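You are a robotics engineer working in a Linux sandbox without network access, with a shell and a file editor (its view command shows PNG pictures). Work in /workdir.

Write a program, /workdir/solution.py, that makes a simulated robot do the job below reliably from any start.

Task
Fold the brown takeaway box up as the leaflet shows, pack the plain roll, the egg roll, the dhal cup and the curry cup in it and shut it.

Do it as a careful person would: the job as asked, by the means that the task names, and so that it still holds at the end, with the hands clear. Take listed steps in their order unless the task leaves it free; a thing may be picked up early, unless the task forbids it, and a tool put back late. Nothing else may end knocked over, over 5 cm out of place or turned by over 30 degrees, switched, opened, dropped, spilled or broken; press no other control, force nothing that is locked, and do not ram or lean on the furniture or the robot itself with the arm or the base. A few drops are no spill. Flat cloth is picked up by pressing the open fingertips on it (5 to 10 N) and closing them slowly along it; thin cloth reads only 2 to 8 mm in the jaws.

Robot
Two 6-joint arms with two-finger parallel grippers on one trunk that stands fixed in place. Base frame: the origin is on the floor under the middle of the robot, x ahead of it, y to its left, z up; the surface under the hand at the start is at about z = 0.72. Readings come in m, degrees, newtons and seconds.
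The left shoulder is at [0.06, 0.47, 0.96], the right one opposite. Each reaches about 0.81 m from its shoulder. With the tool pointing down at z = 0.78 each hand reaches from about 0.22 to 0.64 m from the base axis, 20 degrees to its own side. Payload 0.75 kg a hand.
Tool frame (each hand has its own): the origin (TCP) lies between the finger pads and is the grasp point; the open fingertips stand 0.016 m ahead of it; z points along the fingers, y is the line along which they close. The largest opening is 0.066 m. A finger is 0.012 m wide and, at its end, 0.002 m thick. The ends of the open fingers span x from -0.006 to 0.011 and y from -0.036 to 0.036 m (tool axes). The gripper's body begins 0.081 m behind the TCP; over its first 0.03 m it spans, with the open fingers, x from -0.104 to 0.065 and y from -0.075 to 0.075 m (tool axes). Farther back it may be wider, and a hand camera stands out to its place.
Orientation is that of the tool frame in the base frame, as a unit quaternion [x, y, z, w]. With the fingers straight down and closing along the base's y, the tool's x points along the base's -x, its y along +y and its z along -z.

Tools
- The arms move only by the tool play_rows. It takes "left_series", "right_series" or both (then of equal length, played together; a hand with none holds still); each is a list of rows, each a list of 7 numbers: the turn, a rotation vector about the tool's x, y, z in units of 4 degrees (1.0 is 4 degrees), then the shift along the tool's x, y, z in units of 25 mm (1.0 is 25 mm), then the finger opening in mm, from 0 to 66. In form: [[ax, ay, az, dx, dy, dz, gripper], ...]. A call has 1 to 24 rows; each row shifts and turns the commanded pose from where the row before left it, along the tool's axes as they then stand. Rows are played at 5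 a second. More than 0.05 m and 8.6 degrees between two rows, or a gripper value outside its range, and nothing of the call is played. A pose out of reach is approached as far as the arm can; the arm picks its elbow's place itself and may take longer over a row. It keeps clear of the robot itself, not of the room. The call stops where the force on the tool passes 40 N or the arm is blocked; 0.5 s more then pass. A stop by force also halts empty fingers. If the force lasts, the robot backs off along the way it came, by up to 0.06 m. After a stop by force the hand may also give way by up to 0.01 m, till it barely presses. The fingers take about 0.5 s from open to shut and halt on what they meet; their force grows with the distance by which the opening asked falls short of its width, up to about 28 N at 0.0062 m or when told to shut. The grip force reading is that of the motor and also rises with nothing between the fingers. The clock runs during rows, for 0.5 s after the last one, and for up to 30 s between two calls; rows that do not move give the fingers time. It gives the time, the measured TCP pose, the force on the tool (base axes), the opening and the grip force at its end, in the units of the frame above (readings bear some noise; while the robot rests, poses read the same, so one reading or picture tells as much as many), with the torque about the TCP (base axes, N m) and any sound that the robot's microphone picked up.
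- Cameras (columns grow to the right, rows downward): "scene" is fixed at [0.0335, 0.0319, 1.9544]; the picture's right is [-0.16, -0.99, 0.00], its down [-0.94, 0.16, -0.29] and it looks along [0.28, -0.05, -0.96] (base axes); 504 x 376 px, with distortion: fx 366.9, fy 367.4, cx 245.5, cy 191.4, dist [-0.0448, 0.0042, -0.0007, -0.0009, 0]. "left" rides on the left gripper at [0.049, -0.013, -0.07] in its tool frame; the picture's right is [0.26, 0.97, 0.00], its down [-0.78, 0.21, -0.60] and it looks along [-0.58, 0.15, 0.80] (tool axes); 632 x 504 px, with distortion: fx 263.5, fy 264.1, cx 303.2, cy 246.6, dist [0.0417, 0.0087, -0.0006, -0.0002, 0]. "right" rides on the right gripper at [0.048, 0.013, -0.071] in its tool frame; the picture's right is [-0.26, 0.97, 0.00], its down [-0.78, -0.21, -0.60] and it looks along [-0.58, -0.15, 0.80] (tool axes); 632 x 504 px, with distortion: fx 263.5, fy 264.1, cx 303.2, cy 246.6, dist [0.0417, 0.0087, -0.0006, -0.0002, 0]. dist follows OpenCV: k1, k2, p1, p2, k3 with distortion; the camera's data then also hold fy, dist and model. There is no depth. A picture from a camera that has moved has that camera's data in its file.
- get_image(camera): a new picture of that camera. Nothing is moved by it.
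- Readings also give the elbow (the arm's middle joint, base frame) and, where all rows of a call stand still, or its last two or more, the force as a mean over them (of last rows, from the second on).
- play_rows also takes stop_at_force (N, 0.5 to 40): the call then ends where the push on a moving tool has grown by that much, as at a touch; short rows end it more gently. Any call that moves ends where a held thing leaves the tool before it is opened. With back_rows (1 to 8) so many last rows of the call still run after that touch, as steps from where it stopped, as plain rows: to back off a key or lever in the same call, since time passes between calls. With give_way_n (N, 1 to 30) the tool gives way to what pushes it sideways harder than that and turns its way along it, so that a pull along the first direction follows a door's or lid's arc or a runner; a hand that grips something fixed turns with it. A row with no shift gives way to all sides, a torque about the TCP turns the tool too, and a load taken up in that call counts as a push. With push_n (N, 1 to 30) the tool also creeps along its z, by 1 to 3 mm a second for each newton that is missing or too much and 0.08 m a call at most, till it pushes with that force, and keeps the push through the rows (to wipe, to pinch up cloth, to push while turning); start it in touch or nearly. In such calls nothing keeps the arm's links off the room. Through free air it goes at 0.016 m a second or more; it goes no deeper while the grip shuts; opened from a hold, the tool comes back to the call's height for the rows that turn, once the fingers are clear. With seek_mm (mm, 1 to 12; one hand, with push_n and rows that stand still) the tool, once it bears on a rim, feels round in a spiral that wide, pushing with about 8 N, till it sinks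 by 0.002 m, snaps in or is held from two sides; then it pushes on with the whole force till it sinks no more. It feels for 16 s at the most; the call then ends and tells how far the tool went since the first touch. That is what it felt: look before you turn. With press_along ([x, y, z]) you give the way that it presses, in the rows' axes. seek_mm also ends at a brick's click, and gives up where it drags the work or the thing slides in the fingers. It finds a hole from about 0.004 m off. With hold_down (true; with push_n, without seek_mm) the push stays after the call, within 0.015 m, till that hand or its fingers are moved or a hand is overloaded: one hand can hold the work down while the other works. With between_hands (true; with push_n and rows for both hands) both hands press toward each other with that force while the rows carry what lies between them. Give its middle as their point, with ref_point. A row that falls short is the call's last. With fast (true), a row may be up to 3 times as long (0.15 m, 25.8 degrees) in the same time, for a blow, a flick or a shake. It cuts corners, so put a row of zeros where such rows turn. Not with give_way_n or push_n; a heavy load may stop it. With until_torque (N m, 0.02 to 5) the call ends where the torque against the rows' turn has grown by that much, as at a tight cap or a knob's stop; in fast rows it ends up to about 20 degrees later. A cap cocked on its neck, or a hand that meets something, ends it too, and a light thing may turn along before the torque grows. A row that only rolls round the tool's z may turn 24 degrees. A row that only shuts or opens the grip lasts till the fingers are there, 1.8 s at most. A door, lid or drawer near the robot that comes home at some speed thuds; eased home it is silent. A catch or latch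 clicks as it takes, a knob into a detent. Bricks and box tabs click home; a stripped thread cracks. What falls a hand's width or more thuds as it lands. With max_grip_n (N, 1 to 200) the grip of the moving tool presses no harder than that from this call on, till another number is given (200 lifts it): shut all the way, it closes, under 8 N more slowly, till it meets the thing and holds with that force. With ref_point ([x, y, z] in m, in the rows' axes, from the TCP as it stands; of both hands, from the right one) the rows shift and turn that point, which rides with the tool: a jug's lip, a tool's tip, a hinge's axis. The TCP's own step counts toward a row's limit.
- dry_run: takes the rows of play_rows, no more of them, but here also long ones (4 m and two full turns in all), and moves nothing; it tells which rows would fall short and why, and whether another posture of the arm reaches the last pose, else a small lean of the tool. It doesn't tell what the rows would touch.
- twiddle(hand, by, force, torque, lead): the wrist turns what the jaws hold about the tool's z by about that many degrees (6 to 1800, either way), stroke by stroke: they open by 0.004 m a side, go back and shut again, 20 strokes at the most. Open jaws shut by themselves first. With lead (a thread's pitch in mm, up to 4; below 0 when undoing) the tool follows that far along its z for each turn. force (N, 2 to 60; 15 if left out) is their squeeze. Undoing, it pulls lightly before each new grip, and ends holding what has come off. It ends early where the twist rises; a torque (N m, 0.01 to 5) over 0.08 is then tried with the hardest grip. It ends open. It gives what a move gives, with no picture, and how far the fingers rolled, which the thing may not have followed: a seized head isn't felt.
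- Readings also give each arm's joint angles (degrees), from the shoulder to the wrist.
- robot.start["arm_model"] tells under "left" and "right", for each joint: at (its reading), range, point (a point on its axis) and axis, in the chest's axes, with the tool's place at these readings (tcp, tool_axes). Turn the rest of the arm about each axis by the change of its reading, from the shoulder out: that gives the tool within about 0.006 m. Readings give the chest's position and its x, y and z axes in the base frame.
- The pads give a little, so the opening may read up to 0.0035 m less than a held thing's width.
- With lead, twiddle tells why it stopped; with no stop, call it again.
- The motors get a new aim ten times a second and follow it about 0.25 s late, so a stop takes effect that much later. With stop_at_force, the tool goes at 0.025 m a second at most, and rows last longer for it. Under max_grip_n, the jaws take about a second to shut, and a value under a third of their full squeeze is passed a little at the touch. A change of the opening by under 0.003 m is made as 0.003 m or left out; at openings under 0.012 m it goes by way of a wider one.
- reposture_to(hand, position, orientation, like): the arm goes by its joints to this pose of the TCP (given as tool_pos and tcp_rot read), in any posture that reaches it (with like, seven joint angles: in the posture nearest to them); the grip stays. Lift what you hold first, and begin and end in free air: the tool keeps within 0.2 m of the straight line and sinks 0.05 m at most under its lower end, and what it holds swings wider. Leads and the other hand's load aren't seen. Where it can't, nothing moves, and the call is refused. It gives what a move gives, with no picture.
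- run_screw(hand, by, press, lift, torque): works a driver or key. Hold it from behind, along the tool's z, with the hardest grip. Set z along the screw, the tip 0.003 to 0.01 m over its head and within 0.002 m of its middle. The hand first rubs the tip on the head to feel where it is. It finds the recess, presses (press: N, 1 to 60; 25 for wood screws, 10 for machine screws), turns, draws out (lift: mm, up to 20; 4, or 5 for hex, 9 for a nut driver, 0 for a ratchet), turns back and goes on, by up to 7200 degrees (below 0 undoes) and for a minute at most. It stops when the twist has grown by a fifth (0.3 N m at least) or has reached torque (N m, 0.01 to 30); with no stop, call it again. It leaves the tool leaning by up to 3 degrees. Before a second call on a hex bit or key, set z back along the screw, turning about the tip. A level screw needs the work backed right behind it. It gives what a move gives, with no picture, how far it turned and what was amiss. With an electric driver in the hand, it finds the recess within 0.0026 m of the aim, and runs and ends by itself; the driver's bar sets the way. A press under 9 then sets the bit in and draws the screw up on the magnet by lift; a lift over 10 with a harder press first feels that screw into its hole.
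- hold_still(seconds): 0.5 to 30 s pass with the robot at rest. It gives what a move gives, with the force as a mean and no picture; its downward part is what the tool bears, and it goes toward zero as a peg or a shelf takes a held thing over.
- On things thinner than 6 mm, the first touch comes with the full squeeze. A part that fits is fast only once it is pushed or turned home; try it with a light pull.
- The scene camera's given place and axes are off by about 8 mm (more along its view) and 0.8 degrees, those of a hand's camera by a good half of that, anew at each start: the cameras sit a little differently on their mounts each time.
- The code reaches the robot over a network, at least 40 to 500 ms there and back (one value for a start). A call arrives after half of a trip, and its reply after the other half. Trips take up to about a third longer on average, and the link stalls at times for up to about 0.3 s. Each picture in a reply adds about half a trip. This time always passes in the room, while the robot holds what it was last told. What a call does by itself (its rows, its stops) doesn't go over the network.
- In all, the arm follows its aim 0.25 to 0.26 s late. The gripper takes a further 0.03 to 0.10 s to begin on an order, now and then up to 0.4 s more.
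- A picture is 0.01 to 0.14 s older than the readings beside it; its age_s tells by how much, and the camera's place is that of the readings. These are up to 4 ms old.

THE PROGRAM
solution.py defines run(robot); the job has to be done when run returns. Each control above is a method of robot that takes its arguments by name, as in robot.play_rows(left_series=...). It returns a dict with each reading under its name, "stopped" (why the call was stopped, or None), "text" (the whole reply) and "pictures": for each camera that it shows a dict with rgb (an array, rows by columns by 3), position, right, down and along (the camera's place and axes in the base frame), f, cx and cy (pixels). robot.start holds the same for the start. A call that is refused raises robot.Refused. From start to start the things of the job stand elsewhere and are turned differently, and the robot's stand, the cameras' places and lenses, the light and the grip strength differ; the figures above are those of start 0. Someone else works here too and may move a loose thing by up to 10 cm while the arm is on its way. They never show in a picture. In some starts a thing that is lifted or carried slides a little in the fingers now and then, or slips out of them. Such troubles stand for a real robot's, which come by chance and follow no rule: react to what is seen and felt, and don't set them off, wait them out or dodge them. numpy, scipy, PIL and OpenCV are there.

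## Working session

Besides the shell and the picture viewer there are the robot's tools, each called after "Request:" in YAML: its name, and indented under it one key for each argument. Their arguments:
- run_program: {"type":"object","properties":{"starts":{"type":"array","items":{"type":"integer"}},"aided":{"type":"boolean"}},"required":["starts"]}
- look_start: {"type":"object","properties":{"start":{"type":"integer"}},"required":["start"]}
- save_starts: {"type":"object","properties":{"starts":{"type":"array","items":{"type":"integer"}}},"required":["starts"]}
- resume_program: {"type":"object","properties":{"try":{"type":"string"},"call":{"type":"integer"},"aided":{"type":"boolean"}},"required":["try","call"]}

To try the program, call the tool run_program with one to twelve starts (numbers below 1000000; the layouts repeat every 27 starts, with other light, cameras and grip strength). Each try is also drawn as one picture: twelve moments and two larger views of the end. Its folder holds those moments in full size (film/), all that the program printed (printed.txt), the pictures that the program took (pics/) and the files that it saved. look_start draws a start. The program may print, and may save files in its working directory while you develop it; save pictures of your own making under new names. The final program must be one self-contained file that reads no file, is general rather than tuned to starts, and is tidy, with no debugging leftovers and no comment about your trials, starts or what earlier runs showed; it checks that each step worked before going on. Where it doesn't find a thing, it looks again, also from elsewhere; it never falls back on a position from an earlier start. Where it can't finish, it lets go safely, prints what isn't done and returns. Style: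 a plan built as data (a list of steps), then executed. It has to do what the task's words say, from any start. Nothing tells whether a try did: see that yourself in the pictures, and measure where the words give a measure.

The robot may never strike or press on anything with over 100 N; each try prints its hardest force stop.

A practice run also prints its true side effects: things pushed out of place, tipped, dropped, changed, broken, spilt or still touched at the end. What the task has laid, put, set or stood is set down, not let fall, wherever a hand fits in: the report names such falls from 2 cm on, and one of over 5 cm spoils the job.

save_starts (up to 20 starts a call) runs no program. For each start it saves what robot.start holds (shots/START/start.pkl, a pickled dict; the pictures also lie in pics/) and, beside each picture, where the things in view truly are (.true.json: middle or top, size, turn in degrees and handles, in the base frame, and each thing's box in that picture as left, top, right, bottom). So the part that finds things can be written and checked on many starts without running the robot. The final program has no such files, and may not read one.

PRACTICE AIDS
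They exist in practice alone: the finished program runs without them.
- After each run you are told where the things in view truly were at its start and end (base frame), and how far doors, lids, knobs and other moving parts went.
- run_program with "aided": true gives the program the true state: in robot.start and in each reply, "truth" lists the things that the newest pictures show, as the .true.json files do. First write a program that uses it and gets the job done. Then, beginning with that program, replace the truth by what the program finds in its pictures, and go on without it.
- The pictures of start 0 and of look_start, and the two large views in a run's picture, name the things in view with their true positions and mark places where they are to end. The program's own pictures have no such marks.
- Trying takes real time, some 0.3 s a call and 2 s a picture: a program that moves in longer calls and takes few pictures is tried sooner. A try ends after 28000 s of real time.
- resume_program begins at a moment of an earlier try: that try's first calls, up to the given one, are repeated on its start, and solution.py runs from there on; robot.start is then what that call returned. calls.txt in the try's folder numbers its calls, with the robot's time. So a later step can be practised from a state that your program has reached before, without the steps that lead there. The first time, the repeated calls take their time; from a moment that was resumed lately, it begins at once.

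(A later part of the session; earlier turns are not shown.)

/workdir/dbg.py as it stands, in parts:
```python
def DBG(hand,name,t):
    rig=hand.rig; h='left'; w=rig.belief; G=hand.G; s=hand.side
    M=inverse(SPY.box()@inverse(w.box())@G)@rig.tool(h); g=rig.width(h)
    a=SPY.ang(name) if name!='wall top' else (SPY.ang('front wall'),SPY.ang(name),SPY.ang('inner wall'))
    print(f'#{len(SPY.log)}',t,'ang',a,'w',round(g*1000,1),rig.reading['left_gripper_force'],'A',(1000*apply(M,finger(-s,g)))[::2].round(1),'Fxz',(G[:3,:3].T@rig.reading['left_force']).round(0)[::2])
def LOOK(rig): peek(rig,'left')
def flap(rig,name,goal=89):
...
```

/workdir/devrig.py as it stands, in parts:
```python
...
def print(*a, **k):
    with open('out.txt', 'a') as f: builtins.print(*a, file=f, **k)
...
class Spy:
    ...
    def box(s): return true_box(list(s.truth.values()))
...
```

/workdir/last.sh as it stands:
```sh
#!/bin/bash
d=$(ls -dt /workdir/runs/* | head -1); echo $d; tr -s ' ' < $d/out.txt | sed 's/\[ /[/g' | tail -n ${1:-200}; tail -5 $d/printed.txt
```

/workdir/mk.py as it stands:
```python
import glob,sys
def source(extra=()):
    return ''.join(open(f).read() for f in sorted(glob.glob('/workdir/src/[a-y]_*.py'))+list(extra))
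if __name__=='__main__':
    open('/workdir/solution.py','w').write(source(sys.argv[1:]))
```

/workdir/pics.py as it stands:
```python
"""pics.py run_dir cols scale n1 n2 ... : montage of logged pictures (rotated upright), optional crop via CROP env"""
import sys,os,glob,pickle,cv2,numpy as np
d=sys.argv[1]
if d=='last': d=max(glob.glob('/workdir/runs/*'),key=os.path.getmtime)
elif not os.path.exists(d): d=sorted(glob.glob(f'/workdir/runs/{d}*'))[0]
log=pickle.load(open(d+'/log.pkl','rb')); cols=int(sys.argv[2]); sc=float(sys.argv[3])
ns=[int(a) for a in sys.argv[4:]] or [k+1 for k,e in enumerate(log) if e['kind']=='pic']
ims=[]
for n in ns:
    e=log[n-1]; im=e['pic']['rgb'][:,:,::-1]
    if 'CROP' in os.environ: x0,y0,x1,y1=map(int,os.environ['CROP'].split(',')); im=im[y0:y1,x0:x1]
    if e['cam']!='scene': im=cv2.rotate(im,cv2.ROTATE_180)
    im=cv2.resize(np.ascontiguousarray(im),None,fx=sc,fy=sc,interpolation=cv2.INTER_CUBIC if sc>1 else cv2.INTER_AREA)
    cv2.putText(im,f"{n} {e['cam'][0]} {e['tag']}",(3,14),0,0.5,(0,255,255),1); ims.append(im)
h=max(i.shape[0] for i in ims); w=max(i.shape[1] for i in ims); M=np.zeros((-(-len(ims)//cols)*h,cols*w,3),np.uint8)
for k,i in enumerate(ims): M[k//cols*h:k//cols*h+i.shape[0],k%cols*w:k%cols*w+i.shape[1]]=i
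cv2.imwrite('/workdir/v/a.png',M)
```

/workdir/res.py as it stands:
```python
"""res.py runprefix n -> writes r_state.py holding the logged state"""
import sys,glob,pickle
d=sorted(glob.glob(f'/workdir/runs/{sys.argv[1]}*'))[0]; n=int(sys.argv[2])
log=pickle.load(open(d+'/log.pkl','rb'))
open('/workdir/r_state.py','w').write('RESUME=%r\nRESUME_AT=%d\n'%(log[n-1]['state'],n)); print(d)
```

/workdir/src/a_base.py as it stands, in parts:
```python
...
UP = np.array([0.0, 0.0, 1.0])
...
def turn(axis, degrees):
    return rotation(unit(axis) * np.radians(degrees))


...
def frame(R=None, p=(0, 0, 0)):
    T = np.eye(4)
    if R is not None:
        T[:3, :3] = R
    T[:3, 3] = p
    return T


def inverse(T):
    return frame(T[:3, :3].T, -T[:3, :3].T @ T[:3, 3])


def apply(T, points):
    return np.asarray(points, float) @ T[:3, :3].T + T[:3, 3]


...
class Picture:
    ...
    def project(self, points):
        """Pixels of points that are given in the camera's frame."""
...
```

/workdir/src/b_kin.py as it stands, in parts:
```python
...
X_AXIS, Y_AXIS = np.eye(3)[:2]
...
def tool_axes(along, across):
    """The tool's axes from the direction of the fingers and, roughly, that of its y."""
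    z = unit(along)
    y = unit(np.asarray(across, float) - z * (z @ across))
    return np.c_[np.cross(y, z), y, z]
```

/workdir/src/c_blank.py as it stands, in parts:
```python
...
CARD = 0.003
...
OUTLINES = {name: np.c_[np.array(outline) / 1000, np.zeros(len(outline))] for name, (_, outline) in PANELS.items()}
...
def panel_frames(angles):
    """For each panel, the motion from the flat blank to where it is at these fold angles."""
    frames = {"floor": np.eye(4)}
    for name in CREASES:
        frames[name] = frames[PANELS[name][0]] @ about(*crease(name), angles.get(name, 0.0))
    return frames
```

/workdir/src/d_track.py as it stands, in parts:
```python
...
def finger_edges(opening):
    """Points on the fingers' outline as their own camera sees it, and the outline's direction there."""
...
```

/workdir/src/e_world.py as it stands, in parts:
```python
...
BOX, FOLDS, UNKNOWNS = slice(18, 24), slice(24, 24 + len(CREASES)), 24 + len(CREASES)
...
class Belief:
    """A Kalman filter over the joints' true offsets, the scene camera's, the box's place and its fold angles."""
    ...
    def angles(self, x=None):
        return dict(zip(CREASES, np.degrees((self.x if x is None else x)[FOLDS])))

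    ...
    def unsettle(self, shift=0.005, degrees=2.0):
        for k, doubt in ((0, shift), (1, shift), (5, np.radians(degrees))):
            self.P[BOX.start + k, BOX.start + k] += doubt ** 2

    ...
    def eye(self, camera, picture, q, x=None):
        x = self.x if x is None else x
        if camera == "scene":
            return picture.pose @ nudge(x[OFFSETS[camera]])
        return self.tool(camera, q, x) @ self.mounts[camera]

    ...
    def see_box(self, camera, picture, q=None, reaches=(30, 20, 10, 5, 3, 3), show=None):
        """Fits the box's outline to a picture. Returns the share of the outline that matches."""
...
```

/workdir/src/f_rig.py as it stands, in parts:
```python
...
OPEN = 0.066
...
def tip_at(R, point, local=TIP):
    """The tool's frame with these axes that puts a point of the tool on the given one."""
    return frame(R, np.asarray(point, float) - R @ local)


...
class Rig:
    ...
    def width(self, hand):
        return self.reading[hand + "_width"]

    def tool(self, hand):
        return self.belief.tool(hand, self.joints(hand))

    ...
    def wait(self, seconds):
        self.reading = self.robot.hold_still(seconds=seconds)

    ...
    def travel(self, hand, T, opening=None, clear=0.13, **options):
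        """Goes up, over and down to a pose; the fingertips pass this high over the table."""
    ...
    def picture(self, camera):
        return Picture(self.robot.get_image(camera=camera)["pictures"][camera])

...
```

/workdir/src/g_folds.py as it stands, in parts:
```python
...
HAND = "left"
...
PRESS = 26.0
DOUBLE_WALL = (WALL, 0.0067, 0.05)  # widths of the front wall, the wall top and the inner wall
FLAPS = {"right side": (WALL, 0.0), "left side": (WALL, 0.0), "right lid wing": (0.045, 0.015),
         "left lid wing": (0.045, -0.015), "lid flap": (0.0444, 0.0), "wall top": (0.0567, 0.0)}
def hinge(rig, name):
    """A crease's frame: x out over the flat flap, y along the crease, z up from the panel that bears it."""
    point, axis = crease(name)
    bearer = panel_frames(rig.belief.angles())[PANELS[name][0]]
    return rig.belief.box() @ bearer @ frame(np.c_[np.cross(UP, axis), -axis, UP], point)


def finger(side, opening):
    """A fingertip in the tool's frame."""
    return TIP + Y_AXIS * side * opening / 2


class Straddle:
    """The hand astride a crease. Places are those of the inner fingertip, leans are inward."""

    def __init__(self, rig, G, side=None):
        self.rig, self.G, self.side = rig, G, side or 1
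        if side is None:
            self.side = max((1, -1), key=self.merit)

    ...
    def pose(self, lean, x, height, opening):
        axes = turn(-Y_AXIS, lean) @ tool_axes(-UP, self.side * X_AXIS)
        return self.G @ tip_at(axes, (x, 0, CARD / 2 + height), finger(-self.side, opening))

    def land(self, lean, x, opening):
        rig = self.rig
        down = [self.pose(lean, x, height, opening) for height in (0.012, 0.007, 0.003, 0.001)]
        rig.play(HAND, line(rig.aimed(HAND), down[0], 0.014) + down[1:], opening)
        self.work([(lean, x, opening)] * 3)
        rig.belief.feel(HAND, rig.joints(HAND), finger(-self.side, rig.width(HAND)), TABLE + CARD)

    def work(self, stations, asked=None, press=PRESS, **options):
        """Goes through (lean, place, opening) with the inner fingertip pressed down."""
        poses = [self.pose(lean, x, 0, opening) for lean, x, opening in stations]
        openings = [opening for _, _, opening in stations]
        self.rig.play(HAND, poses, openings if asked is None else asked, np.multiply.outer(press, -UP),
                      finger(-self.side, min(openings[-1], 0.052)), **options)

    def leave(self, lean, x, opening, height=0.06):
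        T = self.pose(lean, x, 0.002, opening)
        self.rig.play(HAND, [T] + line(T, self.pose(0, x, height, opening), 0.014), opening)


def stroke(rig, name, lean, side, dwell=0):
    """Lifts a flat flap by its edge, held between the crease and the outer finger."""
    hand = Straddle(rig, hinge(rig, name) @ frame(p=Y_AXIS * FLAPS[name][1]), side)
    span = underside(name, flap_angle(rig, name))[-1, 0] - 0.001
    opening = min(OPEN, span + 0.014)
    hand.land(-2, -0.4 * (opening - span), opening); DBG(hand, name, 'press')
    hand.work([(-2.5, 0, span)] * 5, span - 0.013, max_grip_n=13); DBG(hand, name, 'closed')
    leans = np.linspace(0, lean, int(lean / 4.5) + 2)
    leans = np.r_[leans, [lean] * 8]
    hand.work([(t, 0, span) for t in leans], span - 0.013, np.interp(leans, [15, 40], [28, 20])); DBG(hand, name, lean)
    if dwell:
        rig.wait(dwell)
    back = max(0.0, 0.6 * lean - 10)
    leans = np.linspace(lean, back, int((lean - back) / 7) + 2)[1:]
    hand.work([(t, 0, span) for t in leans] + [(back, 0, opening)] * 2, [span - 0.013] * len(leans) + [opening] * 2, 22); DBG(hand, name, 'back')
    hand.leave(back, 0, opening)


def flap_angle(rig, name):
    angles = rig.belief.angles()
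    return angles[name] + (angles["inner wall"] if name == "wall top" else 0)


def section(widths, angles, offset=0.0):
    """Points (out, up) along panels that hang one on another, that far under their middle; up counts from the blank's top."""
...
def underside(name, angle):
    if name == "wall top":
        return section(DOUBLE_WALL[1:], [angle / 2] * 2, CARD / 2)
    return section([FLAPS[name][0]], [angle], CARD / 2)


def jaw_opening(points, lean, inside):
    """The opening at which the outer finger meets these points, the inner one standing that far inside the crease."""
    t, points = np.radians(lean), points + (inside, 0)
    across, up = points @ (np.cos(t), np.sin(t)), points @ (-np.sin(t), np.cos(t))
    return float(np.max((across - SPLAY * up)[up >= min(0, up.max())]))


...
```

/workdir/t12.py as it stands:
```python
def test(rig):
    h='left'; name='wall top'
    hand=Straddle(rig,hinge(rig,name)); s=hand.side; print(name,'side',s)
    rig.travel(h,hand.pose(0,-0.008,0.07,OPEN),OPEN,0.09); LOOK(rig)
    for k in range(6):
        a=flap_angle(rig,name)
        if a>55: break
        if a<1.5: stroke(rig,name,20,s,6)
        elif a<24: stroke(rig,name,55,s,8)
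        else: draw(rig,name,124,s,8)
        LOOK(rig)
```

Request:
resume_program:
  try: "runs/030_start17"
  call: 134
  aided: true

```text
start 17: the program ran to its end; ended at 385 s after 50 calls; force stops 0; side effects: none; picture: runs/032_start17/film.png
truly, at the start (base frame, m): brown takeaway box middle [0.417, 0.207, 0.721], turned -3.0 degrees; plain roll middle [0.489, -0.044, 0.733], turned -88.0 degrees; brown takeaway box inside top [0.417, 0.209, 0.723], turned -3.0 degrees; egg roll middle [0.553, -0.154, 0.733], turned -91.0 degrees; dhal cup middle [0.33, -0.102, 0.734], turned 67.0 degrees; curry cup middle [0.422, -0.109, 0.734], turned -92.0 degrees; brown takeaway box front wall middle [0.413, 0.099, 0.721], turned to -0.0 degrees (shut 90.0, open 0.0); brown takeaway box wall top middle [0.411, 0.069, 0.721], turned to -0.0 degrees (shut 90.0, open 0.0); brown takeaway box left side middle [0.294, 0.213, 0.721], turned to -0.0 degrees (shut 90.0, open 0.0); brown takeaway box left front ear middle [0.29, 0.105, 0.721], turned to -0.0 degrees (shut 90.0, open 0.0); brown takeaway box inner wall middle [0.41, 0.04, 0.721], turned to -0.0 degrees (shut 90.0, open 0.0); brown takeaway box back wall middle [0.422, 0.316, 0.721], turned to -0.0 degrees (shut 90.0, open 0.0); brown takeaway box right side middle [0.54, 0.202, 0.721], turned to 0.0 degrees (shut 90.0, open 0.0); brown takeaway box right front ear middle [0.536, 0.095, 0.721], turned to -0.0 degrees (shut 90.0, open 0.0); brown takeaway box left back ear middle [0.299, 0.32, 0.721], turned to 0.0 degrees (shut 90.0, open 0.0); brown takeaway box right back ear middle [0.545, 0.31, 0.721], turned to 0.0 degrees (shut 90.0, open 0.0)
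truly, at the end (base frame, m): brown takeaway box middle [0.413, 0.228, 0.722], turned -2.0 degrees; plain roll middle [0.489, -0.044, 0.733], turned -88.0 degrees; brown takeaway box inside top [0.413, 0.23, 0.723], turned -2.0 degrees; egg roll middle [0.553, -0.154, 0.733], turned -91.0 degrees; dhal cup middle [0.33, -0.102, 0.734], turned 67.0 degrees; curry cup middle [0.422, -0.109, 0.734], turned -92.0 degrees; brown takeaway box inner wall middle [0.408, 0.061, 0.722], turned to 0.2 degrees (shut 90.0, open 0.0); brown takeaway box wall top middle [0.408, 0.09, 0.722], turned to 0.1 degrees (shut 90.0, open 0.0); brown takeaway box front wall middle [0.409, 0.12, 0.722], turned to -0.0 degrees (shut 90.0, open 0.0); brown takeaway box right front ear middle [0.481, 0.136, 0.749], turned to 65.6 degrees (shut 90.0, open 0.0); brown takeaway box left front ear middle [0.34, 0.143, 0.749], turned to 71.0 degrees (shut 90.0, open 0.0); brown takeaway box right side middle [0.51, 0.225, 0.748], turned to 88.3 degrees (shut 90.0, open 0.0); brown takeaway box left side middle [0.315, 0.231, 0.748], turned to 87.4 degrees (shut 90.0, open 0.0); brown takeaway box right back ear middle [0.486, 0.316, 0.749], turned to 66.7 degrees (shut 90.0, open 0.0); brown takeaway box back wall middle [0.416, 0.336, 0.722], turned to 0.0 degrees (shut 90.0, open 0.0); leaflet middle [0.77, 0.097, 0.841], turned -92.0 degrees
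truly, parts that move: brown takeaway box front wall turns from 90 (shut) to 0 (open) degrees: -0 at the start, -0.1 to -0 on the way, -0 at the end; brown takeaway box wall top turns from 90 (shut) to 0 (open) degrees: -0 at the start, -0 to 11.7 on the way, 0.1 at the end; brown takeaway box left side turns from 90 (shut) to 0 (open) degrees: -0 at the start, -0 to 87.5 on the way, 87.4 at the end; brown takeaway box left front ear turns from 90 (shut) to 0 (open) degrees: -0 at the start, -0 to 71.2 on the way, 71 at the end; brown takeaway box inner wall turns from 90 (shut) to 0 (open) degrees: -0 at the start, -0 to 12.5 on the way, 0.2 at the end; brown takeaway box back wall turns from 90 (shut) to 0 (open) degrees: -0 at the start, -0 to -0 on the way, 0 at the end; brown takeaway box right side turns from 90 (shut) to 0 (open) degrees: 0 at the start, 0 to 88.3 on the way, 88.3 at the end; brown takeaway box right front ear turns from 90 (shut) to 0 (open) degrees: -0 at the start, -0 to 65.8 on the way, 65.6 at the end
```

```bash
cd /workdir && ./last.sh 70
```

```text
/workdir/runs/032_start17
wall top side -1
#136 look left m 0.92 [0.4181 0.1987] -2.5 | TRUE LBE=66 LFE=71 LS=88 RBE=67 RFE=66 RS=88 box=417,204,-2
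#138 press ang (-0.0, 0.4, 0.0) w 66.0 0.0 A [-0. 1.4] Fxz [-6. 27.]
#139 closed ang (-0.0, 0.4, -0.0) w 62.1 12.8 A [-0.6 1.5] Fxz [-7. 26.]
#140 20 ang (-0.1, 11.3, 12.0) w 54.1 9.8 A [5.1 1.7] Fxz [7. 19.]
#142 back ang (-0.1, 0.3, 0.2) w 66.0 0.1 A [7.3 1.6] Fxz [-7. 23.]
#144 look left m 0.98 [0.4187 0.2022] -2.4 | TRUE box=417,208,-2
#146 press ang (-0.1, 0.4, 0.2) w 66.0 0.2 A [-0.5 1.2] Fxz [-2. 27.]
#147 closed ang (-0.0, 0.4, 0.2) w 61.9 12.7 A [-1.6 1.3] Fxz [-4. 25.]
#148 20 ang (-0.1, 11.6, 11.9) w 55.0 12.8 A [3.7 1.3] Fxz [5. 17.]
#150 back ang (-0.0, 0.1, 0.1) w 65.5 0.1 A [6.6 1.4] Fxz [-5. 22.]
#152 look left m 0.98 [0.4175 0.2067] -2.1 | TRUE box=416,211,-2
#154 press ang (-0.0, 0.3, 0.1) w 66.0 1.1 A [-1. 2.] Fxz [-4. 24.]
#155 closed ang (-0.0, 0.4, 0.0) w 61.4 13.4 A [-1.4 1.2] Fxz [-5. 23.]
#156 20 ang (-0.0, 11.7, 12.1) w 54.7 13.3 A [3.1 1.1] Fxz [4. 16.]
#158 back ang (-0.0, 0.1, 0.2) w 66.0 0.2 A [6.1 1.2] Fxz [-5. 23.]
#160 look left m 1.00 [0.4164 0.2113] -2.1 | TRUE box=415,216,-2
#162 press ang (-0.0, 0.4, 0.2) w 66.0 0.1 A [-1.8 1. ] Fxz [-6. 26.]
#163 closed ang (-0.0, 0.4, 0.1) w 61.4 12.6 A [-2. 1.1] Fxz [-2. 26.]
#164 20 ang (-0.1, 11.5, 12.4) w 54.1 11.1 A [3.2 1.7] Fxz [8. 18.]
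#166 back ang (-0.0, 0.1, 0.2) w 66.0 0.0 A [5.1 1.2] Fxz [-6. 22.]
#168 look left m 0.98 [0.4156 0.2151] -1.9 | TRUE box=414,219,-2
#170 press ang (-0.0, 0.3, 0.2) w 66.0 0.1 A [-3. 0.7] Fxz [-8. 27.]
#171 closed ang (-0.0, 0.4, 0.1) w 62.1 12.8 A [-2.8 0.8] Fxz [-6. 26.]
#172 20 ang (-0.1, 11.6, 12.5) w 54.1 12.9 A [2.6 1.3] Fxz [2. 15.]
#174 back ang (-0.0, 0.1, 0.0) w 66.0 0.0 A [5.5 1.6] Fxz [-5. 21.]
#176 look left m 0.98 [0.4156 0.2196] -2.0 | TRUE box=414,223,-2
#178 press ang (-0.0, 0.4, 0.0) w 66.0 0.1 A [-1.5 1.5] Fxz [-2. 26.]
#179 closed ang (-0.0, 0.4, -0.0) w 61.0 12.9 A [-2.4 1.6] Fxz [-5. 24.]
#180 20 ang (-0.0, 11.1, 12.4) w 53.8 13.0 A [3.4 2.4] Fxz [7. 17.]
#182 back ang (-0.0, 0.1, 0.2) w 65.8 0.0 A [4.4 1.3] Fxz [-5. 22.]
#184 look left m 0.93 [0.4145 0.225 ] -1.9 | TRUE box=413,228,-2
```

```bash
cd /workdir && python3 - <<'E'
s=open('src/g_folds.py').read()
s=s.replace('''    def work(self, stations, asked=None, press=PRESS, **options):
        """Goes through (lean, place, opening) with the inner fingertip pressed down."""''','''    def work(self, stations, asked=None, press=PRESS, pull=0.0, **options):
        """Goes through (lean, place, opening) with the inner fingertip pressed down and pulled inward."""''')
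s=s.replace("np.multiply.outer(press, -UP),\n","np.multiply.outer(press, -UP) - pull * self.G[:3, 0],\n")
a=s.index('def stroke('); b=s.index('def flap_angle')
s=s[:a]+'''def stroke(rig, name, lean, side, dwell=0):
    """Lifts a flat flap by its edge, held between the crease and the outer finger."""
    hand = Straddle(rig, hinge(rig, name) @ frame(p=Y_AXIS * FLAPS[name][1]), side)
    span = underside(name, flap_angle(rig, name))[-1, 0]
    opening = min(OPEN, span + 0.013)
    inside = 0.35 * (opening - span)
    hand.land(-2, -inside, opening); DBG(hand, name, 'press')
    hand.work([(-2.5, -inside, span + inside)] * 5, span - 0.01, pull=3, max_grip_n=13); DBG(hand, name, 'closed')
    held = rig.width(HAND)
    x = span - held
    leans = np.linspace(0, lean, int(lean / 4.5) + 2)
    leans = np.r_[leans, [lean] * 4]
    hand.work([(t, x, held) for t in leans], span - 0.013, np.interp(leans, [15, 40], [28, 22]), pull=7); DBG(hand, name, lean)
    if dwell:
        rig.wait(dwell)
    back = max(0.0, 0.6 * lean - 10)
    leans = np.linspace(lean, back, int((lean - back) / 7) + 2)[1:]
    hand.work([(t, x, held) for t in leans] + [(back, x, OPEN)] * 2, [span - 0.013] * len(leans) + [OPEN] * 2, 24, pull=7); DBG(hand, name, 'back')
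    hand.leave(back, x - 0.002, OPEN)


'''+s[b:]
open('src/g_folds.py','w').write(s)
E
python3 res.py 030 134 && python3 mk.py devrig.py r_state.py dbg.py t12.py
```

```text
/workdir/runs/030_start17
```

Request:
resume_program:
  try: "runs/030_start17"
  call: 134
  aided: true

```text
start 17: the program ran to its end; ended at 335 s after 25 calls; force stops 0; side effects: none; picture: runs/033_start17/film.png
truly, at the start (base frame, m): brown takeaway box middle [0.417, 0.207, 0.721], turned -3.0 degrees; plain roll middle [0.489, -0.044, 0.733], turned -88.0 degrees; brown takeaway box inside top [0.417, 0.209, 0.723], turned -3.0 degrees; egg roll middle [0.553, -0.154, 0.733], turned -91.0 degrees; dhal cup middle [0.33, -0.102, 0.734], turned 67.0 degrees; curry cup middle [0.422, -0.109, 0.734], turned -92.0 degrees; brown takeaway box front wall middle [0.413, 0.099, 0.721], turned to -0.0 degrees (shut 90.0, open 0.0); brown takeaway box wall top middle [0.411, 0.069, 0.721], turned to -0.0 degrees (shut 90.0, open 0.0); brown takeaway box left side middle [0.294, 0.213, 0.721], turned to -0.0 degrees (shut 90.0, open 0.0); brown takeaway box left front ear middle [0.29, 0.105, 0.721], turned to -0.0 degrees (shut 90.0, open 0.0); brown takeaway box inner wall middle [0.41, 0.04, 0.721], turned to -0.0 degrees (shut 90.0, open 0.0); brown takeaway box back wall middle [0.422, 0.316, 0.721], turned to -0.0 degrees (shut 90.0, open 0.0); brown takeaway box right side middle [0.54, 0.202, 0.721], turned to 0.0 degrees (shut 90.0, open 0.0); brown takeaway box right front ear middle [0.536, 0.095, 0.721], turned to -0.0 degrees (shut 90.0, open 0.0); brown takeaway box left back ear middle [0.299, 0.32, 0.721], turned to 0.0 degrees (shut 90.0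, open 0.0); brown takeaway box right back ear middle [0.545, 0.31, 0.721], turned to 0.0 degrees (shut 90.0, open 0.0)
truly, at the end (base frame, m): brown takeaway box middle [0.423, 0.226, 0.722], turned -5.0 degrees; plain roll middle [0.489, -0.044, 0.733], turned -88.0 degrees; brown takeaway box inside top [0.423, 0.227, 0.723], turned -5.0 degrees; egg roll middle [0.553, -0.154, 0.733], turned -91.0 degrees; dhal cup middle [0.33, -0.102, 0.734], turned 67.0 degrees; curry cup middle [0.422, -0.109, 0.734], turned -92.0 degrees; brown takeaway box inner wall middle [0.41, 0.074, 0.746], turned to 62.3 degrees (shut 90.0, open 0.0); brown takeaway box wall top middle [0.412, 0.088, 0.722], turned to 2.8 degrees (shut 90.0, open 0.0); brown takeaway box front wall middle [0.414, 0.118, 0.722], turned to -0.0 degrees (shut 90.0, open 0.0); brown takeaway box right front ear middle [0.486, 0.13, 0.749], turned to 65.6 degrees (shut 90.0, open 0.0); brown takeaway box left front ear middle [0.346, 0.144, 0.749], turned to 70.9 degrees (shut 90.0, open 0.0); brown takeaway box right side middle [0.52, 0.218, 0.748], turned to 88.3 degrees (shut 90.0, open 0.0); brown takeaway box left side middle [0.326, 0.234, 0.748], turned to 87.4 degrees (shut 90.0, open 0.0); brown takeaway box right back ear middle [0.501, 0.309, 0.749], turned to 66.6 degrees (shut 90.0, open 0.0); brown takeaway box back wall middle [0.432, 0.334, 0.721], turned to 0.0 degrees (shut 90.0, open 0.0); leaflet middle [0.77, 0.097, 0.841], turned -92.0 degrees
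truly, parts that move: brown takeaway box front wall turns from 90 (shut) to 0 (open) degrees: -0 at the start, -0.1 to -0 on the way, -0 at the end; brown takeaway box wall top turns from 90 (shut) to 0 (open) degrees: -0 at the start, -0 to 13 on the way, 2.8 at the end; brown takeaway box left side turns from 90 (shut) to 0 (open) degrees: -0 at the start, -0 to 87.5 on the way, 87.4 at the end; brown takeaway box left front ear turns from 90 (shut) to 0 (open) degrees: -0 at the start, -0 to 71.2 on the way, 70.9 at the end; brown takeaway box inner wall turns from 90 (shut) to 0 (open) degrees: -0 at the start, -0 to 107.3 on the way, 62.3 at the end; brown takeaway box back wall turns from 90 (shut) to 0 (open) degrees: -0 at the start, -0 to -0 on the way, 0 at the end; brown takeaway box right side turns from 90 (shut) to 0 (open) degrees: 0 at the start, 0 to 88.3 on the way, 88.3 at the end; brown takeaway box right front ear turns from 90 (shut) to 0 (open) degrees: -0 at the start, -0 to 65.8 on the way, 65.6 at the end
```

```bash
cd /workdir && ./last.sh 70
```

```text
/workdir/runs/033_start17
wall top side -1
#136 look left m 0.91 [0.4179 0.1983] -2.4 | TRUE LBE=66 LFE=71 LS=88 RBE=67 RFE=66 RS=88 box=417,204,-2
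#138 press ang (-0.1, 0.4, 0.0) w 66.0 0.0 A [0.8 1.7] Fxz [-5. 28.]
#139 closed ang (-0.0, 0.9, 0.1) w 61.0 12.6 A [0.2 1.2] Fxz [10. 17.]
#140 20 ang (-0.1, 12.1, 12.4) w 59.8 12.2 A [-0.5 1.6] Fxz [12. 22.]
#142 back ang (-0.1, 1.2, 0.6) w 65.3 0.1 A [1.3 1.7] Fxz [-2. 25.]
#144 look left m 0.95 [0.4214 0.2038] -3.6 | TRUE box=420,209,-3
#146 press ang (-0.1, 1.2, 0.6) w 66.0 0.2 A [0.7 1.1] Fxz [-4. 26.]
#147 closed ang (-0.0, 1.2, 0.8) w 60.3 12.6 A [0.4 1.2] Fxz [11. 18.]
#148 55 ang (-0.1, 5.4, 56.4) w 50.6 10.7 A [3.4 0.5] Fxz [4. 23.]
#150 back ang (-0.1, -0.0, 29.7) w 63.9 0.0 A [9. 2.2] Fxz [2. 23.]
#152 look left m 1.00 [0.4243 0.219 ] -4.8 | TRUE IW=30 box=423,223,-5
#154 press ang (-0.0, 0.4, 29.7) w 63.5 1.0 A [-5. 1.3] Fxz [-7. 27.]
#155 124 ang (-0.0, 13.0, 106.5) w 9.2 0.1 A [-1.7 0.6] Fxz [2. 16.]
#156 held ang (-0.0, 12.5, 107.3) w 9.2 0.0 A [-1.5 0.6] Fxz [3. 15.]
#157 back ang (-0.0, 2.8, 62.3) w 34.3 0.1 A [0.2 1.2] Fxz [-4. 9.]
#159 look left m 0.71 [0.4233 0.2239] -5.0 | TRUE IW=62 WT=3 box=423,226,-5
```

```bash
cd /workdir && cat > t13.py <<'E'
def test(rig):
    h='left'; name='wall top'
    hand=Straddle(rig,hinge(rig,name),-1); inside=0.018
    hand.land(0,-inside,OPEN); DBG(hand,name,'press')
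    for a,t in [(70,0),(80,5),(90,12),(100,20),(110,28),(120,35),(130,40),(140,42)]:
        g=jaw_opening(section(DOUBLE_WALL[1:],[12,a-12],CARD/2),t,inside)
        hand.work([(t,-inside,g)]*3,g,max_grip_n=25); DBG(hand,name,a)
    rig.wait(8); DBG(hand,name,'held')
    for a,t in [(130,38),(115,30),(100,20),(85,8),(70,0)]:
        g=jaw_opening(section(DOUBLE_WALL[1:],[12,a-12],CARD/2),t,inside)
        hand.work([(t,-inside,g)]*3,g,press=20); DBG(hand,name,a)
    hand.leave(0,-inside,0.06,0.08); LOOK(rig)
E
python3 res.py 033 159 && python3 mk.py devrig.py r_state.py dbg.py t13.py
```

```text
/workdir/runs/033_start17
```

Request:
resume_program:
  try: "runs/033_start17"
  call: 159
  aided: true

```text
start 17: the program ran to its end; ended at 365 s after 18 calls; force stops 0; side effects: none; picture: runs/034_start17/film.png
truly, at the start (base frame, m): brown takeaway box middle [0.417, 0.207, 0.721], turned -3.0 degrees; plain roll middle [0.489, -0.044, 0.733], turned -88.0 degrees; brown takeaway box inside top [0.417, 0.209, 0.723], turned -3.0 degrees; egg roll middle [0.553, -0.154, 0.733], turned -91.0 degrees; dhal cup middle [0.33, -0.102, 0.734], turned 67.0 degrees; curry cup middle [0.422, -0.109, 0.734], turned -92.0 degrees; brown takeaway box front wall middle [0.413, 0.099, 0.721], turned to -0.0 degrees (shut 90.0, open 0.0); brown takeaway box wall top middle [0.411, 0.069, 0.721], turned to -0.0 degrees (shut 90.0, open 0.0); brown takeaway box left side middle [0.294, 0.213, 0.721], turned to -0.0 degrees (shut 90.0, open 0.0); brown takeaway box left front ear middle [0.29, 0.105, 0.721], turned to -0.0 degrees (shut 90.0, open 0.0); brown takeaway box inner wall middle [0.41, 0.04, 0.721], turned to -0.0 degrees (shut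 90.0, open 0.0); brown takeaway box back wall middle [0.422, 0.316, 0.721], turned to -0.0 degrees (shut 90.0, open 0.0); brown takeaway box right side middle [0.54, 0.202, 0.721], turned to 0.0 degrees (shut 90.0, open 0.0); brown takeaway box right front ear middle [0.536, 0.095, 0.721], turned to -0.0 degrees (shut 90.0, open 0.0); brown takeaway box left back ear middle [0.299, 0.32, 0.721], turned to 0.0 degrees (shut 90.0, open 0.0); brown takeaway box right back ear middle [0.545, 0.31, 0.721], turned to 0.0 degrees (shut 90.0, open 0.0)
truly, at the end (base frame, m): brown takeaway box middle [0.424, 0.228, 0.722], turned -5.0 degrees; plain roll middle [0.489, -0.044, 0.733], turned -88.0 degrees; brown takeaway box inside top [0.424, 0.23, 0.723], turned -5.0 degrees; egg roll middle [0.553, -0.154, 0.733], turned -91.0 degrees; dhal cup middle [0.33, -0.102, 0.734], turned 67.0 degrees; curry cup middle [0.422, -0.109, 0.734], turned -92.0 degrees; brown takeaway box inner wall middle [0.411, 0.083, 0.748], turned to 78.3 degrees (shut 90.0, open 0.0); brown takeaway box wall top middle [0.412, 0.09, 0.722], turned to 2.8 degrees (shut 90.0, open 0.0); brown takeaway box front wall middle [0.414, 0.12, 0.722], turned to -0.0 degrees (shut 90.0, open 0.0); brown takeaway box right front ear middle [0.486, 0.132, 0.749], turned to 66.2 degrees (shut 90.0, open 0.0); brown takeaway box left front ear middle [0.346, 0.147, 0.749], turned to 71.5 degrees (shut 90.0, open 0.0); brown takeaway box right side middle [0.521, 0.219, 0.748], turned to 88.3 degrees (shut 90.0, open 0.0); brown takeaway box left side middle [0.326, 0.237, 0.748], turned to 87.4 degrees (shut 90.0, open 0.0); brown takeaway box right back ear middle [0.502, 0.311, 0.749], turned to 66.5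 degrees (shut 90.0, open 0.0); brown takeaway box back wall middle [0.433, 0.336, 0.722], turned to -0.0 degrees (shut 90.0, open 0.0); leaflet middle [0.77, 0.097, 0.841], turned -92.0 degrees
truly, parts that move: brown takeaway box front wall turns from 90 (shut) to 0 (open) degrees: -0 at the start, -0.1 to -0 on the way, -0 at the end; brown takeaway box wall top turns from 90 (shut) to 0 (open) degrees: -0 at the start, -0 to 13 on the way, 2.8 at the end; brown takeaway box left side turns from 90 (shut) to 0 (open) degrees: -0 at the start, -0 to 87.5 on the way, 87.4 at the end; brown takeaway box left front ear turns from 90 (shut) to 0 (open) degrees: -0 at the start, -0 to 72.4 on the way, 71.5 at the end; brown takeaway box inner wall turns from 90 (shut) to 0 (open) degrees: -0 at the start, -0 to 134 on the way, 78.3 at the end; brown takeaway box back wall turns from 90 (shut) to 0 (open) degrees: -0 at the start, -0 to -0 on the way, -0 at the end; brown takeaway box right side turns from 90 (shut) to 0 (open) degrees: 0 at the start, 0 to 88.3 on the way, 88.3 at the end; brown takeaway box right front ear turns from 90 (shut) to 0 (open) degrees: -0 at the start, -0 to 72.4 on the way, 66.2 at the end
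```

```bash
cd /workdir && ./last.sh 70
```

```text
/workdir/runs/034_start17
#161 press ang (-0.0, 2.8, 62.3) w 66.0 0.0 A [-19.9 1.9] Fxz [-6. 27.]
#162 70 ang (-0.0, 4.2, 69.3) w 39.8 1.2 A [-19.9 2. ] Fxz [3. 18.]
#163 80 ang (-0.0, 5.3, 78.7) w 34.7 0.1 A [-20.5 1.6] Fxz [4. 19.]
#164 90 ang (-0.0, 6.7, 87.7) w 31.5 0.0 A [-20.8 1.4] Fxz [4. 18.]
#165 100 ang (-0.0, 7.7, 94.2) w 30.8 0.0 A [-20.9 1.6] Fxz [4. 17.]
#166 110 ang (-0.0, 10.0, 105.9) w 26.5 0.1 A [-21.1 1.2] Fxz [4. 19.]
#167 120 ang (-0.0, 10.3, 118.0) w 22.1 0.0 A [-20.4 1.3] Fxz [1. 26.]
#168 130 ang (-0.0, 10.6, 128.1) w 18.6 0.1 A [-20.3 1.1] Fxz [1. 25.]
#169 140 ang (-0.0, 8.3, 134.0) w 16.8 0.1 A [-20.5 0.7] Fxz [1. 27.]
#170 held ang (-0.0, 8.3, 134.0) w 16.8 0.1 A [-20.3 0.8] Fxz [0. 27.]
#171 130 ang (-0.0, 6.2, 128.1) w 19.6 0.1 A [-20.4 0.8] Fxz [-1. 14.]
#172 115 ang (-0.0, 4.7, 116.5) w 23.5 0.0 A [-20.1 1.1] Fxz [-3. 14.]
#173 100 ang (-0.0, 3.7, 99.0) w 28.5 0.1 A [-19.1 1.2] Fxz [-3. 20.]
#174 85 ang (-0.0, 3.2, 84.9) w 32.2 0.1 A [-18.7 1.5] Fxz [-2. 19.]
#175 70 ang (-0.0, 2.8, 78.4) w 39.1 0.3 A [-17.7 1.9] Fxz [-5. 21.]
#177 look left m 0.97 [0.4255 0.2254] -5.2 | TRUE IW=78 LBE=66 LFE=72 LS=87 RBE=66 RFE=66 RS=88 WT=3 box=424,228,-5
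```

```bash
cd /workdir
python3 - <<'E'
s=open('src/g_folds.py').read()
s=s.replace('''    def __init__(self, rig, G, side=None):
        self.rig, self.G, self.side = rig, G, side or 1''','''    def __init__(self, rig, G, side=None, slant=0.0):
        self.rig, self.G, self.side, self.slant = rig, G, side or 1, turn(UP, slant)''')
s=s.replace('''        axes = turn(-Y_AXIS, lean) @ tool_axes(-UP, self.side * X_AXIS)
        return self.G @ tip_at(axes, (x, 0, CARD / 2 + height), finger(-self.side, opening))''','''        axes = turn(-Y_AXIS, lean) @ self.slant @ tool_axes(-UP, self.side * X_AXIS)
        return self.G @ tip_at(axes, self.slant @ (x, 0, CARD / 2 + height), finger(-self.side, opening))''')
s=s.replace('''def stroke(rig, name, lean, side, dwell=0):
    """Lifts a flat flap by its edge, held between the crease and the outer finger."""
    hand = Straddle(rig, hinge(rig, name) @ frame(p=Y_AXIS * FLAPS[name][1]), side)
    span = underside(name, flap_angle(rig, name))[-1, 0]
''','''def stroke(hand, name, span, lean, dwell=0, squeeze=13):
    """Lifts a flat flap by its edge, held between the crease and the outer finger."""
    rig = hand.rig
''')
s=s.replace("pull=3, max_grip_n=13)","pull=3, max_grip_n=squeeze)")
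open('src/g_folds.py','w').write(s)
E
cat > t13.py <<'E'
def test(rig):
    h='left'; name='front wall'
    def mk(): return Straddle(rig,hinge(rig,name)@frame(p=Y_AXIS*-0.0815),-1,-20)
    rig.travel(h,mk().pose(0,-0.004,0.065,OPEN),OPEN,0.09); LOOK(rig)
    for k in range(3):
        a=rig.belief.angles()[name]
        if a>20: break
        stroke(mk(),name,0.0557,50,6,15)
        LOOK(rig)
E
sed -i "s/if name!='wall top' else/if name not in('wall top','front wall') else/" dbg.py
python3 res.py 030 134 && python3 mk.py devrig.py r_state.py dbg.py t13.py
```

```text
/workdir/runs/030_start17
```

Request:
resume_program:
  try: "runs/030_start17"
  call: 134
  aided: true

```text
start 17: the program ran to its end; ended at 332 s after 26 calls; force stops 0; side effects: none; picture: runs/035_start17/film.png
truly, at the start (base frame, m): brown takeaway box middle [0.417, 0.207, 0.721], turned -3.0 degrees; plain roll middle [0.489, -0.044, 0.733], turned -88.0 degrees; brown takeaway box inside top [0.417, 0.209, 0.723], turned -3.0 degrees; egg roll middle [0.553, -0.154, 0.733], turned -91.0 degrees; dhal cup middle [0.33, -0.102, 0.734], turned 67.0 degrees; curry cup middle [0.422, -0.109, 0.734], turned -92.0 degrees; brown takeaway box front wall middle [0.413, 0.099, 0.721], turned to -0.0 degrees (shut 90.0, open 0.0); brown takeaway box wall top middle [0.411, 0.069, 0.721], turned to -0.0 degrees (shut 90.0, open 0.0); brown takeaway box left side middle [0.294, 0.213, 0.721], turned to -0.0 degrees (shut 90.0, open 0.0); brown takeaway box left front ear middle [0.29, 0.105, 0.721], turned to -0.0 degrees (shut 90.0, open 0.0); brown takeaway box inner wall middle [0.41, 0.04, 0.721], turned to -0.0 degrees (shut 90.0, open 0.0); brown takeaway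 box back wall middle [0.422, 0.316, 0.721], turned to -0.0 degrees (shut 90.0, open 0.0); brown takeaway box right side middle [0.54, 0.202, 0.721], turned to 0.0 degrees (shut 90.0, open 0.0); brown takeaway box right front ear middle [0.536, 0.095, 0.721], turned to -0.0 degrees (shut 90.0, open 0.0); brown takeaway box left back ear middle [0.299, 0.32, 0.721], turned to 0.0 degrees (shut 90.0, open 0.0); brown takeaway box right back ear middle [0.545, 0.31, 0.721], turned to 0.0 degrees (shut 90.0, open 0.0)
truly, at the end (base frame, m): brown takeaway box middle [0.414, 0.231, 0.722], turned -4.0 degrees; plain roll middle [0.489, -0.044, 0.733], turned -88.0 degrees; brown takeaway box inside top [0.414, 0.232, 0.723], turned -4.0 degrees; egg roll middle [0.553, -0.154, 0.733], turned -91.0 degrees; dhal cup middle [0.33, -0.102, 0.734], turned 67.0 degrees; curry cup middle [0.422, -0.109, 0.734], turned -92.0 degrees; brown takeaway box left front ear middle [0.326, 0.135, 0.751], turned to 40.3 degrees (shut 90.0, open 0.0); brown takeaway box wall top middle [0.406, 0.093, 0.721], turned to 0.0 degrees (shut 90.0, open 0.0); brown takeaway box front wall middle [0.407, 0.123, 0.722], turned to -0.0 degrees (shut 90.0, open 0.0); brown takeaway box inner wall middle [0.404, 0.064, 0.722], turned to 0.5 degrees (shut 90.0, open 0.0); brown takeaway box left side middle [0.314, 0.237, 0.748], turned to 81.6 degrees (shut 90.0, open 0.0); brown takeaway box right front ear middle [0.479, 0.136, 0.749], turned to 65.8 degrees (shut 90.0, open 0.0); brown takeaway box left back ear middle [0.346, 0.325, 0.752], turned to 66.0 degrees (shut 90.0, open 0.0); brown takeaway box right side middle [0.511, 0.225, 0.748], turned to 88.3 degrees (shut 90.0, open 0.0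); brown takeaway box back wall middle [0.421, 0.339, 0.722], turned to -0.0 degrees (shut 90.0, open 0.0); brown takeaway box right back ear middle [0.49, 0.316, 0.749], turned to 66.8 degrees (shut 90.0, open 0.0)
truly, parts that move: brown takeaway box front wall turns from 90 (shut) to 0 (open) degrees: -0 at the start, -0 to -0 on the way, -0 at the end; brown takeaway box wall top turns from 90 (shut) to 0 (open) degrees: -0 at the start, -0.4 to 0.1 on the way, 0 at the end; brown takeaway box left side turns from 90 (shut) to 0 (open) degrees: -0 at the start, -0 to 87.5 on the way, 81.6 at the end; brown takeaway box left front ear turns from 90 (shut) to 0 (open) degrees: -0 at the start, -0 to 71.2 on the way, 40.3 at the end; brown takeaway box inner wall turns from 90 (shut) to 0 (open) degrees: -0 at the start, -0 to 0.5 on the way, 0.5 at the end; brown takeaway box back wall turns from 90 (shut) to 0 (open) degrees: -0 at the start, -0.1 to -0 on the way, -0 at the end; brown takeaway box right side turns from 90 (shut) to 0 (open) degrees: 0 at the start, 0 to 88.3 on the way, 88.3 at the end; brown takeaway box right front ear turns from 90 (shut) to 0 (open) degrees: -0 at the start, -0 to 65.8 on the way, 65.8 at the end
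```

```bash
cd /workdir && ./last.sh 70
```

```text
/workdir/runs/035_start17
#136 look left m 0.91 [0.4173 0.2015] -2.3 | TRUE LBE=66 LFE=71 LS=88 RBE=67 RFE=66 RS=88 box=417,204,-2
#138 press ang (-0.0, -0.0, 0.4) w 65.1 0.1 A [-1.5 2.6] Fxz [-6. 26.]
#139 closed ang (-0.0, -0.0, 0.5) w 46.5 3.8 A [15.9 1.4] Fxz [7. 20.]
#140 50 ang (-0.0, -0.0, 0.5) w 41.2 0.0 A [14.1 0.4] Fxz [2. 26.]
#142 back ang (0.0, 0.0, 0.5) w 63.7 0.1 A [17.3 1.7] Fxz [0. 24.]
#144 look left m 0.84 [0.4142 0.2131] -3.0 | TRUE LFE=40 LS=83 box=414,215,-3
#146 press ang (-0.0, -0.0, 0.5) w 64.6 0.0 A [-6.9 2.4] Fxz [-10. 28.]
#147 closed ang (-0.0, -0.0, 0.5) w 46.9 4.1 A [10.3 1.9] Fxz [6. 20.]
#148 50 ang (-0.0, -0.0, 0.5) w 41.4 0.0 A [8.9 1.1] Fxz [-1. 26.]
#150 back ang (0.0, 0.0, 0.5) w 64.4 0.1 A [9.9 1.7] Fxz [1. 21.]
#152 look left m 0.89 [0.4147 0.2219] -3.1 | TRUE LS=81 box=414,223,-3
#154 press ang (-0.0, -0.0, 0.5) w 65.1 0.0 A [-5.9 2.5] Fxz [-7. 26.]
#155 closed ang (-0.0, -0.0, 0.5) w 47.4 4.7 A [11.2 1.6] Fxz [4. 20.]
#156 50 ang (-0.0, -0.0, 0.5) w 40.7 0.1 A [10.1 1.3] Fxz [-1. 27.]
#158 back ang (0.0, 0.0, 0.5) w 64.2 0.1 A [11.1 1.7] Fxz [2. 20.]
#160 look left m 0.90 [0.4146 0.2297] -4.0 | TRUE box=414,231,-4
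```

```bash
cd /workdir && cat > t14.py <<'E'
def test(rig):
    rig.picture('left')
E
python3 res.py 035 138 && python3 mk.py devrig.py r_state.py dbg.py t14.py
```

```text
/workdir/runs/035_start17
```

Request:
resume_program:
  try: "runs/035_start17"
  call: 138

```text
start 17: the program ran to its end; ended at 279 s after 1 calls; force stops 0; side effects: order box inner is still touched; picture: runs/036_start17/film.png
truly, at the start (base frame, m): brown takeaway box middle [0.417, 0.207, 0.721], turned -3.0 degrees; plain roll middle [0.489, -0.044, 0.733], turned -88.0 degrees; brown takeaway box inside top [0.417, 0.209, 0.723], turned -3.0 degrees; egg roll middle [0.553, -0.154, 0.733], turned -91.0 degrees; dhal cup middle [0.33, -0.102, 0.734], turned 67.0 degrees; curry cup middle [0.422, -0.109, 0.734], turned -92.0 degrees; brown takeaway box front wall middle [0.413, 0.099, 0.721], turned to -0.0 degrees (shut 90.0, open 0.0); brown takeaway box wall top middle [0.411, 0.069, 0.721], turned to -0.0 degrees (shut 90.0, open 0.0); brown takeaway box left side middle [0.294, 0.213, 0.721], turned to -0.0 degrees (shut 90.0, open 0.0); brown takeaway box left front ear middle [0.29, 0.105, 0.721], turned to -0.0 degrees (shut 90.0, open 0.0); brown takeaway box inner wall middle [0.41, 0.04, 0.721], turned to -0.0 degrees (shut 90.0, open 0.0); brown takeaway box back wall middle [0.422, 0.316, 0.721], turned to -0.0 degrees (shut 90.0, open 0.0); brown takeaway box right side middle [0.54, 0.202, 0.721], turned to 0.0 degrees (shut 90.0, open 0.0); brown takeaway box right front ear middle [0.536, 0.095, 0.721], turned to -0.0 degrees (shut 90.0, open 0.0); brown takeaway box left back ear middle [0.299, 0.32, 0.721], turned to 0.0 degrees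 (shut 90.0, open 0.0); brown takeaway box right back ear middle [0.545, 0.31, 0.721], turned to 0.0 degrees (shut 90.0, open 0.0)
truly, at the end (base frame, m): brown takeaway box middle [0.417, 0.203, 0.722], turned -2.0 degrees; plain roll middle [0.489, -0.044, 0.733], turned -88.0 degrees; brown takeaway box inside top [0.418, 0.205, 0.723], turned -2.0 degrees; egg roll middle [0.553, -0.154, 0.733], turned -91.0 degrees; dhal cup middle [0.33, -0.102, 0.734], turned 67.0 degrees; curry cup middle [0.422, -0.109, 0.734], turned -92.0 degrees; brown takeaway box left front ear middle [0.345, 0.118, 0.749], turned to 71.2 degrees (shut 90.0, open 0.0); brown takeaway box front wall middle [0.414, 0.095, 0.722], turned to -0.0 degrees (shut 90.0, open 0.0); brown takeaway box wall top middle [0.413, 0.065, 0.721], turned to -0.4 degrees (shut 90.0, open 0.0); brown takeaway box inner wall middle [0.412, 0.036, 0.721], turned to 0.4 degrees (shut 90.0, open 0.0); brown takeaway box left side middle [0.32, 0.206, 0.748], turned to 87.5 degrees (shut 90.0, open 0.0); brown takeaway box right front ear middle [0.485, 0.111, 0.749], turned to 65.8 degrees (shut 90.0, open 0.0); brown takeaway box left back ear middle [0.349, 0.295, 0.749], turned to 66.3 degrees (shut 90.0, open 0.0); brown takeaway box right side middle [0.515, 0.2, 0.748], turned to 88.3 degrees (shut 90.0, open 0.0); brown takeaway box back wall middle [0.421, 0.312, 0.722], turned to -0.0 degrees (shut 90.0, open 0.0); brown takeaway box right back ear middle [0.49, 0.291, 0.749], turned to 66.9 degrees (shut 90.0, open 0.0)
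truly, parts that move: brown takeaway box front wall turns from 90 (shut) to 0 (open) degrees: -0 at the start, -0 to -0 on the way, -0 at the end; brown takeaway box wall top turns from 90 (shut) to 0 (open) degrees: -0 at the start, -0.4 to 0.1 on the way, -0.4 at the end; brown takeaway box left side turns from 90 (shut) to 0 (open) degrees: -0 at the start, -0 to 87.5 on the way, 87.5 at the end; brown takeaway box left front ear turns from 90 (shut) to 0 (open) degrees: -0 at the start, -0 to 71.2 on the way, 71.2 at the end; brown takeaway box inner wall turns from 90 (shut) to 0 (open) degrees: -0 at the start, -0 to 0.4 on the way, 0.4 at the end; brown takeaway box back wall turns from 90 (shut) to 0 (open) degrees: -0 at the start, -0 to -0 on the way, -0 at the end; brown takeaway box right side turns from 90 (shut) to 0 (open) degrees: 0 at the start, 0 to 88.3 on the way, 88.3 at the end; brown takeaway box right front ear turns from 90 (shut) to 0 (open) degrees: -0 at the start, -0 to 65.8 on the way, 65.8 at the end
```

```bash
cd /workdir && CROP=150,80,500,330 python3 pics.py last 1 2.6
```

```text
(no output)
```

View /workdir/v/a.png

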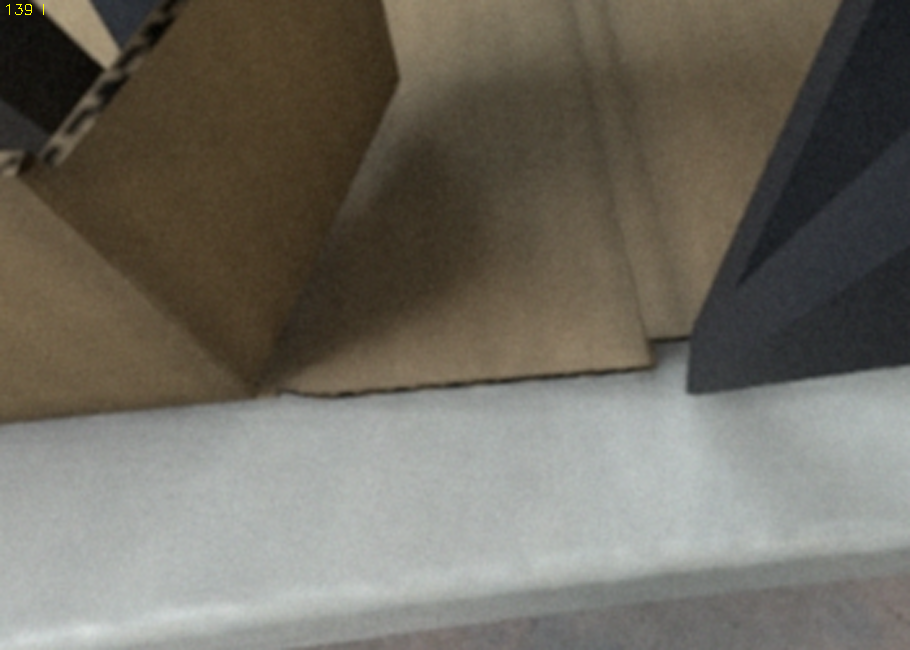

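```bash
cd /workdir && cat > ov.py <<'E'
"""ov.py run n [fit] : overlay of the model on a logged picture -> v/a.png"""
import sys,glob,os
from dev import *
def logof(r): return pickle.load(open((max(glob.glob('/workdir/runs/*'),key=os.path.getmtime) if r=='last' else sorted(glob.glob(f'/workdir/runs/{r}*'))[0])+'/log.pkl','rb'))
def belief_of(e):
    w=Belief(); vars(w).update(pickle.loads(pickle.dumps(e['before']))); return w
def overlay(w,cam,p,q,sc=2,width=None):
    im=cv2.resize(p.rgb[:,:,::-1].astype(np.uint8),None,fx=sc,fy=sc,interpolation=cv2.INTER_CUBIC)
    V=inverse(w.eye(cam,p,q))@w.box(); fr=panel_frames(w.angles())
    for n,o in OUTLINES.items():
        for a,b in zip(o,np.roll(o,-1,0)):
            P=apply(V@fr[n],np.linspace(a,b,12)+UP*CARD/2); P=P[P[:,2]>0.02]
            if len(P)>1: cv2.polylines(im,[np.round((p.project(P)+.5)*sc*8).astype(np.int32)],False,(0,255,0),1,cv2.LINE_AA,3)
    if width is not None:
        for u in p.project(apply(inverse(w.mounts[cam]),finger_edges(width)[0])): cv2.circle(im,tuple(np.round((u+.5)*sc).astype(int)),2,(0,0,255),-1)
    return im
if __name__=='__main__':
    log=logof(sys.argv[1]); e=log[int(sys.argv[2])-1]; w=belief_of(e); p=Picture(e['pic']); cam=e['cam']
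    if len(sys.argv)>3: w.unsettle(0.003,1); print(w.see_box(cam,p,e['q']),w.x[BOX])
    sc=float(os.environ.get('SC',2)); g=e['r'].get(cam+'_width')
    im=overlay(w,cam,p,e['q'],sc,g)
    if g: print([ (1000*apply(inverse(w.box())@w.tool(cam,e['q']),finger(s,g))).round(1) for s in (-1,1)])
    if 'CROP' in os.environ: x0,y0,x1,y1=(int(int(v)*sc) for v in os.environ['CROP'].split(',')); im=im[y0:y1,x0:x1]
    cv2.imwrite('v/a.png',im if cam=='scene' else cv2.rotate(im,cv2.ROTATE_180))
E
python3 ov.py 036 139 fit; SC=2.4 CROP=150,80,500,330 python3 ov.py 036 139
```

```text
0.9464285714285714 [ 0.4172  0.2007 -0.0016  0.0028  0.0018 -0.0414]
```

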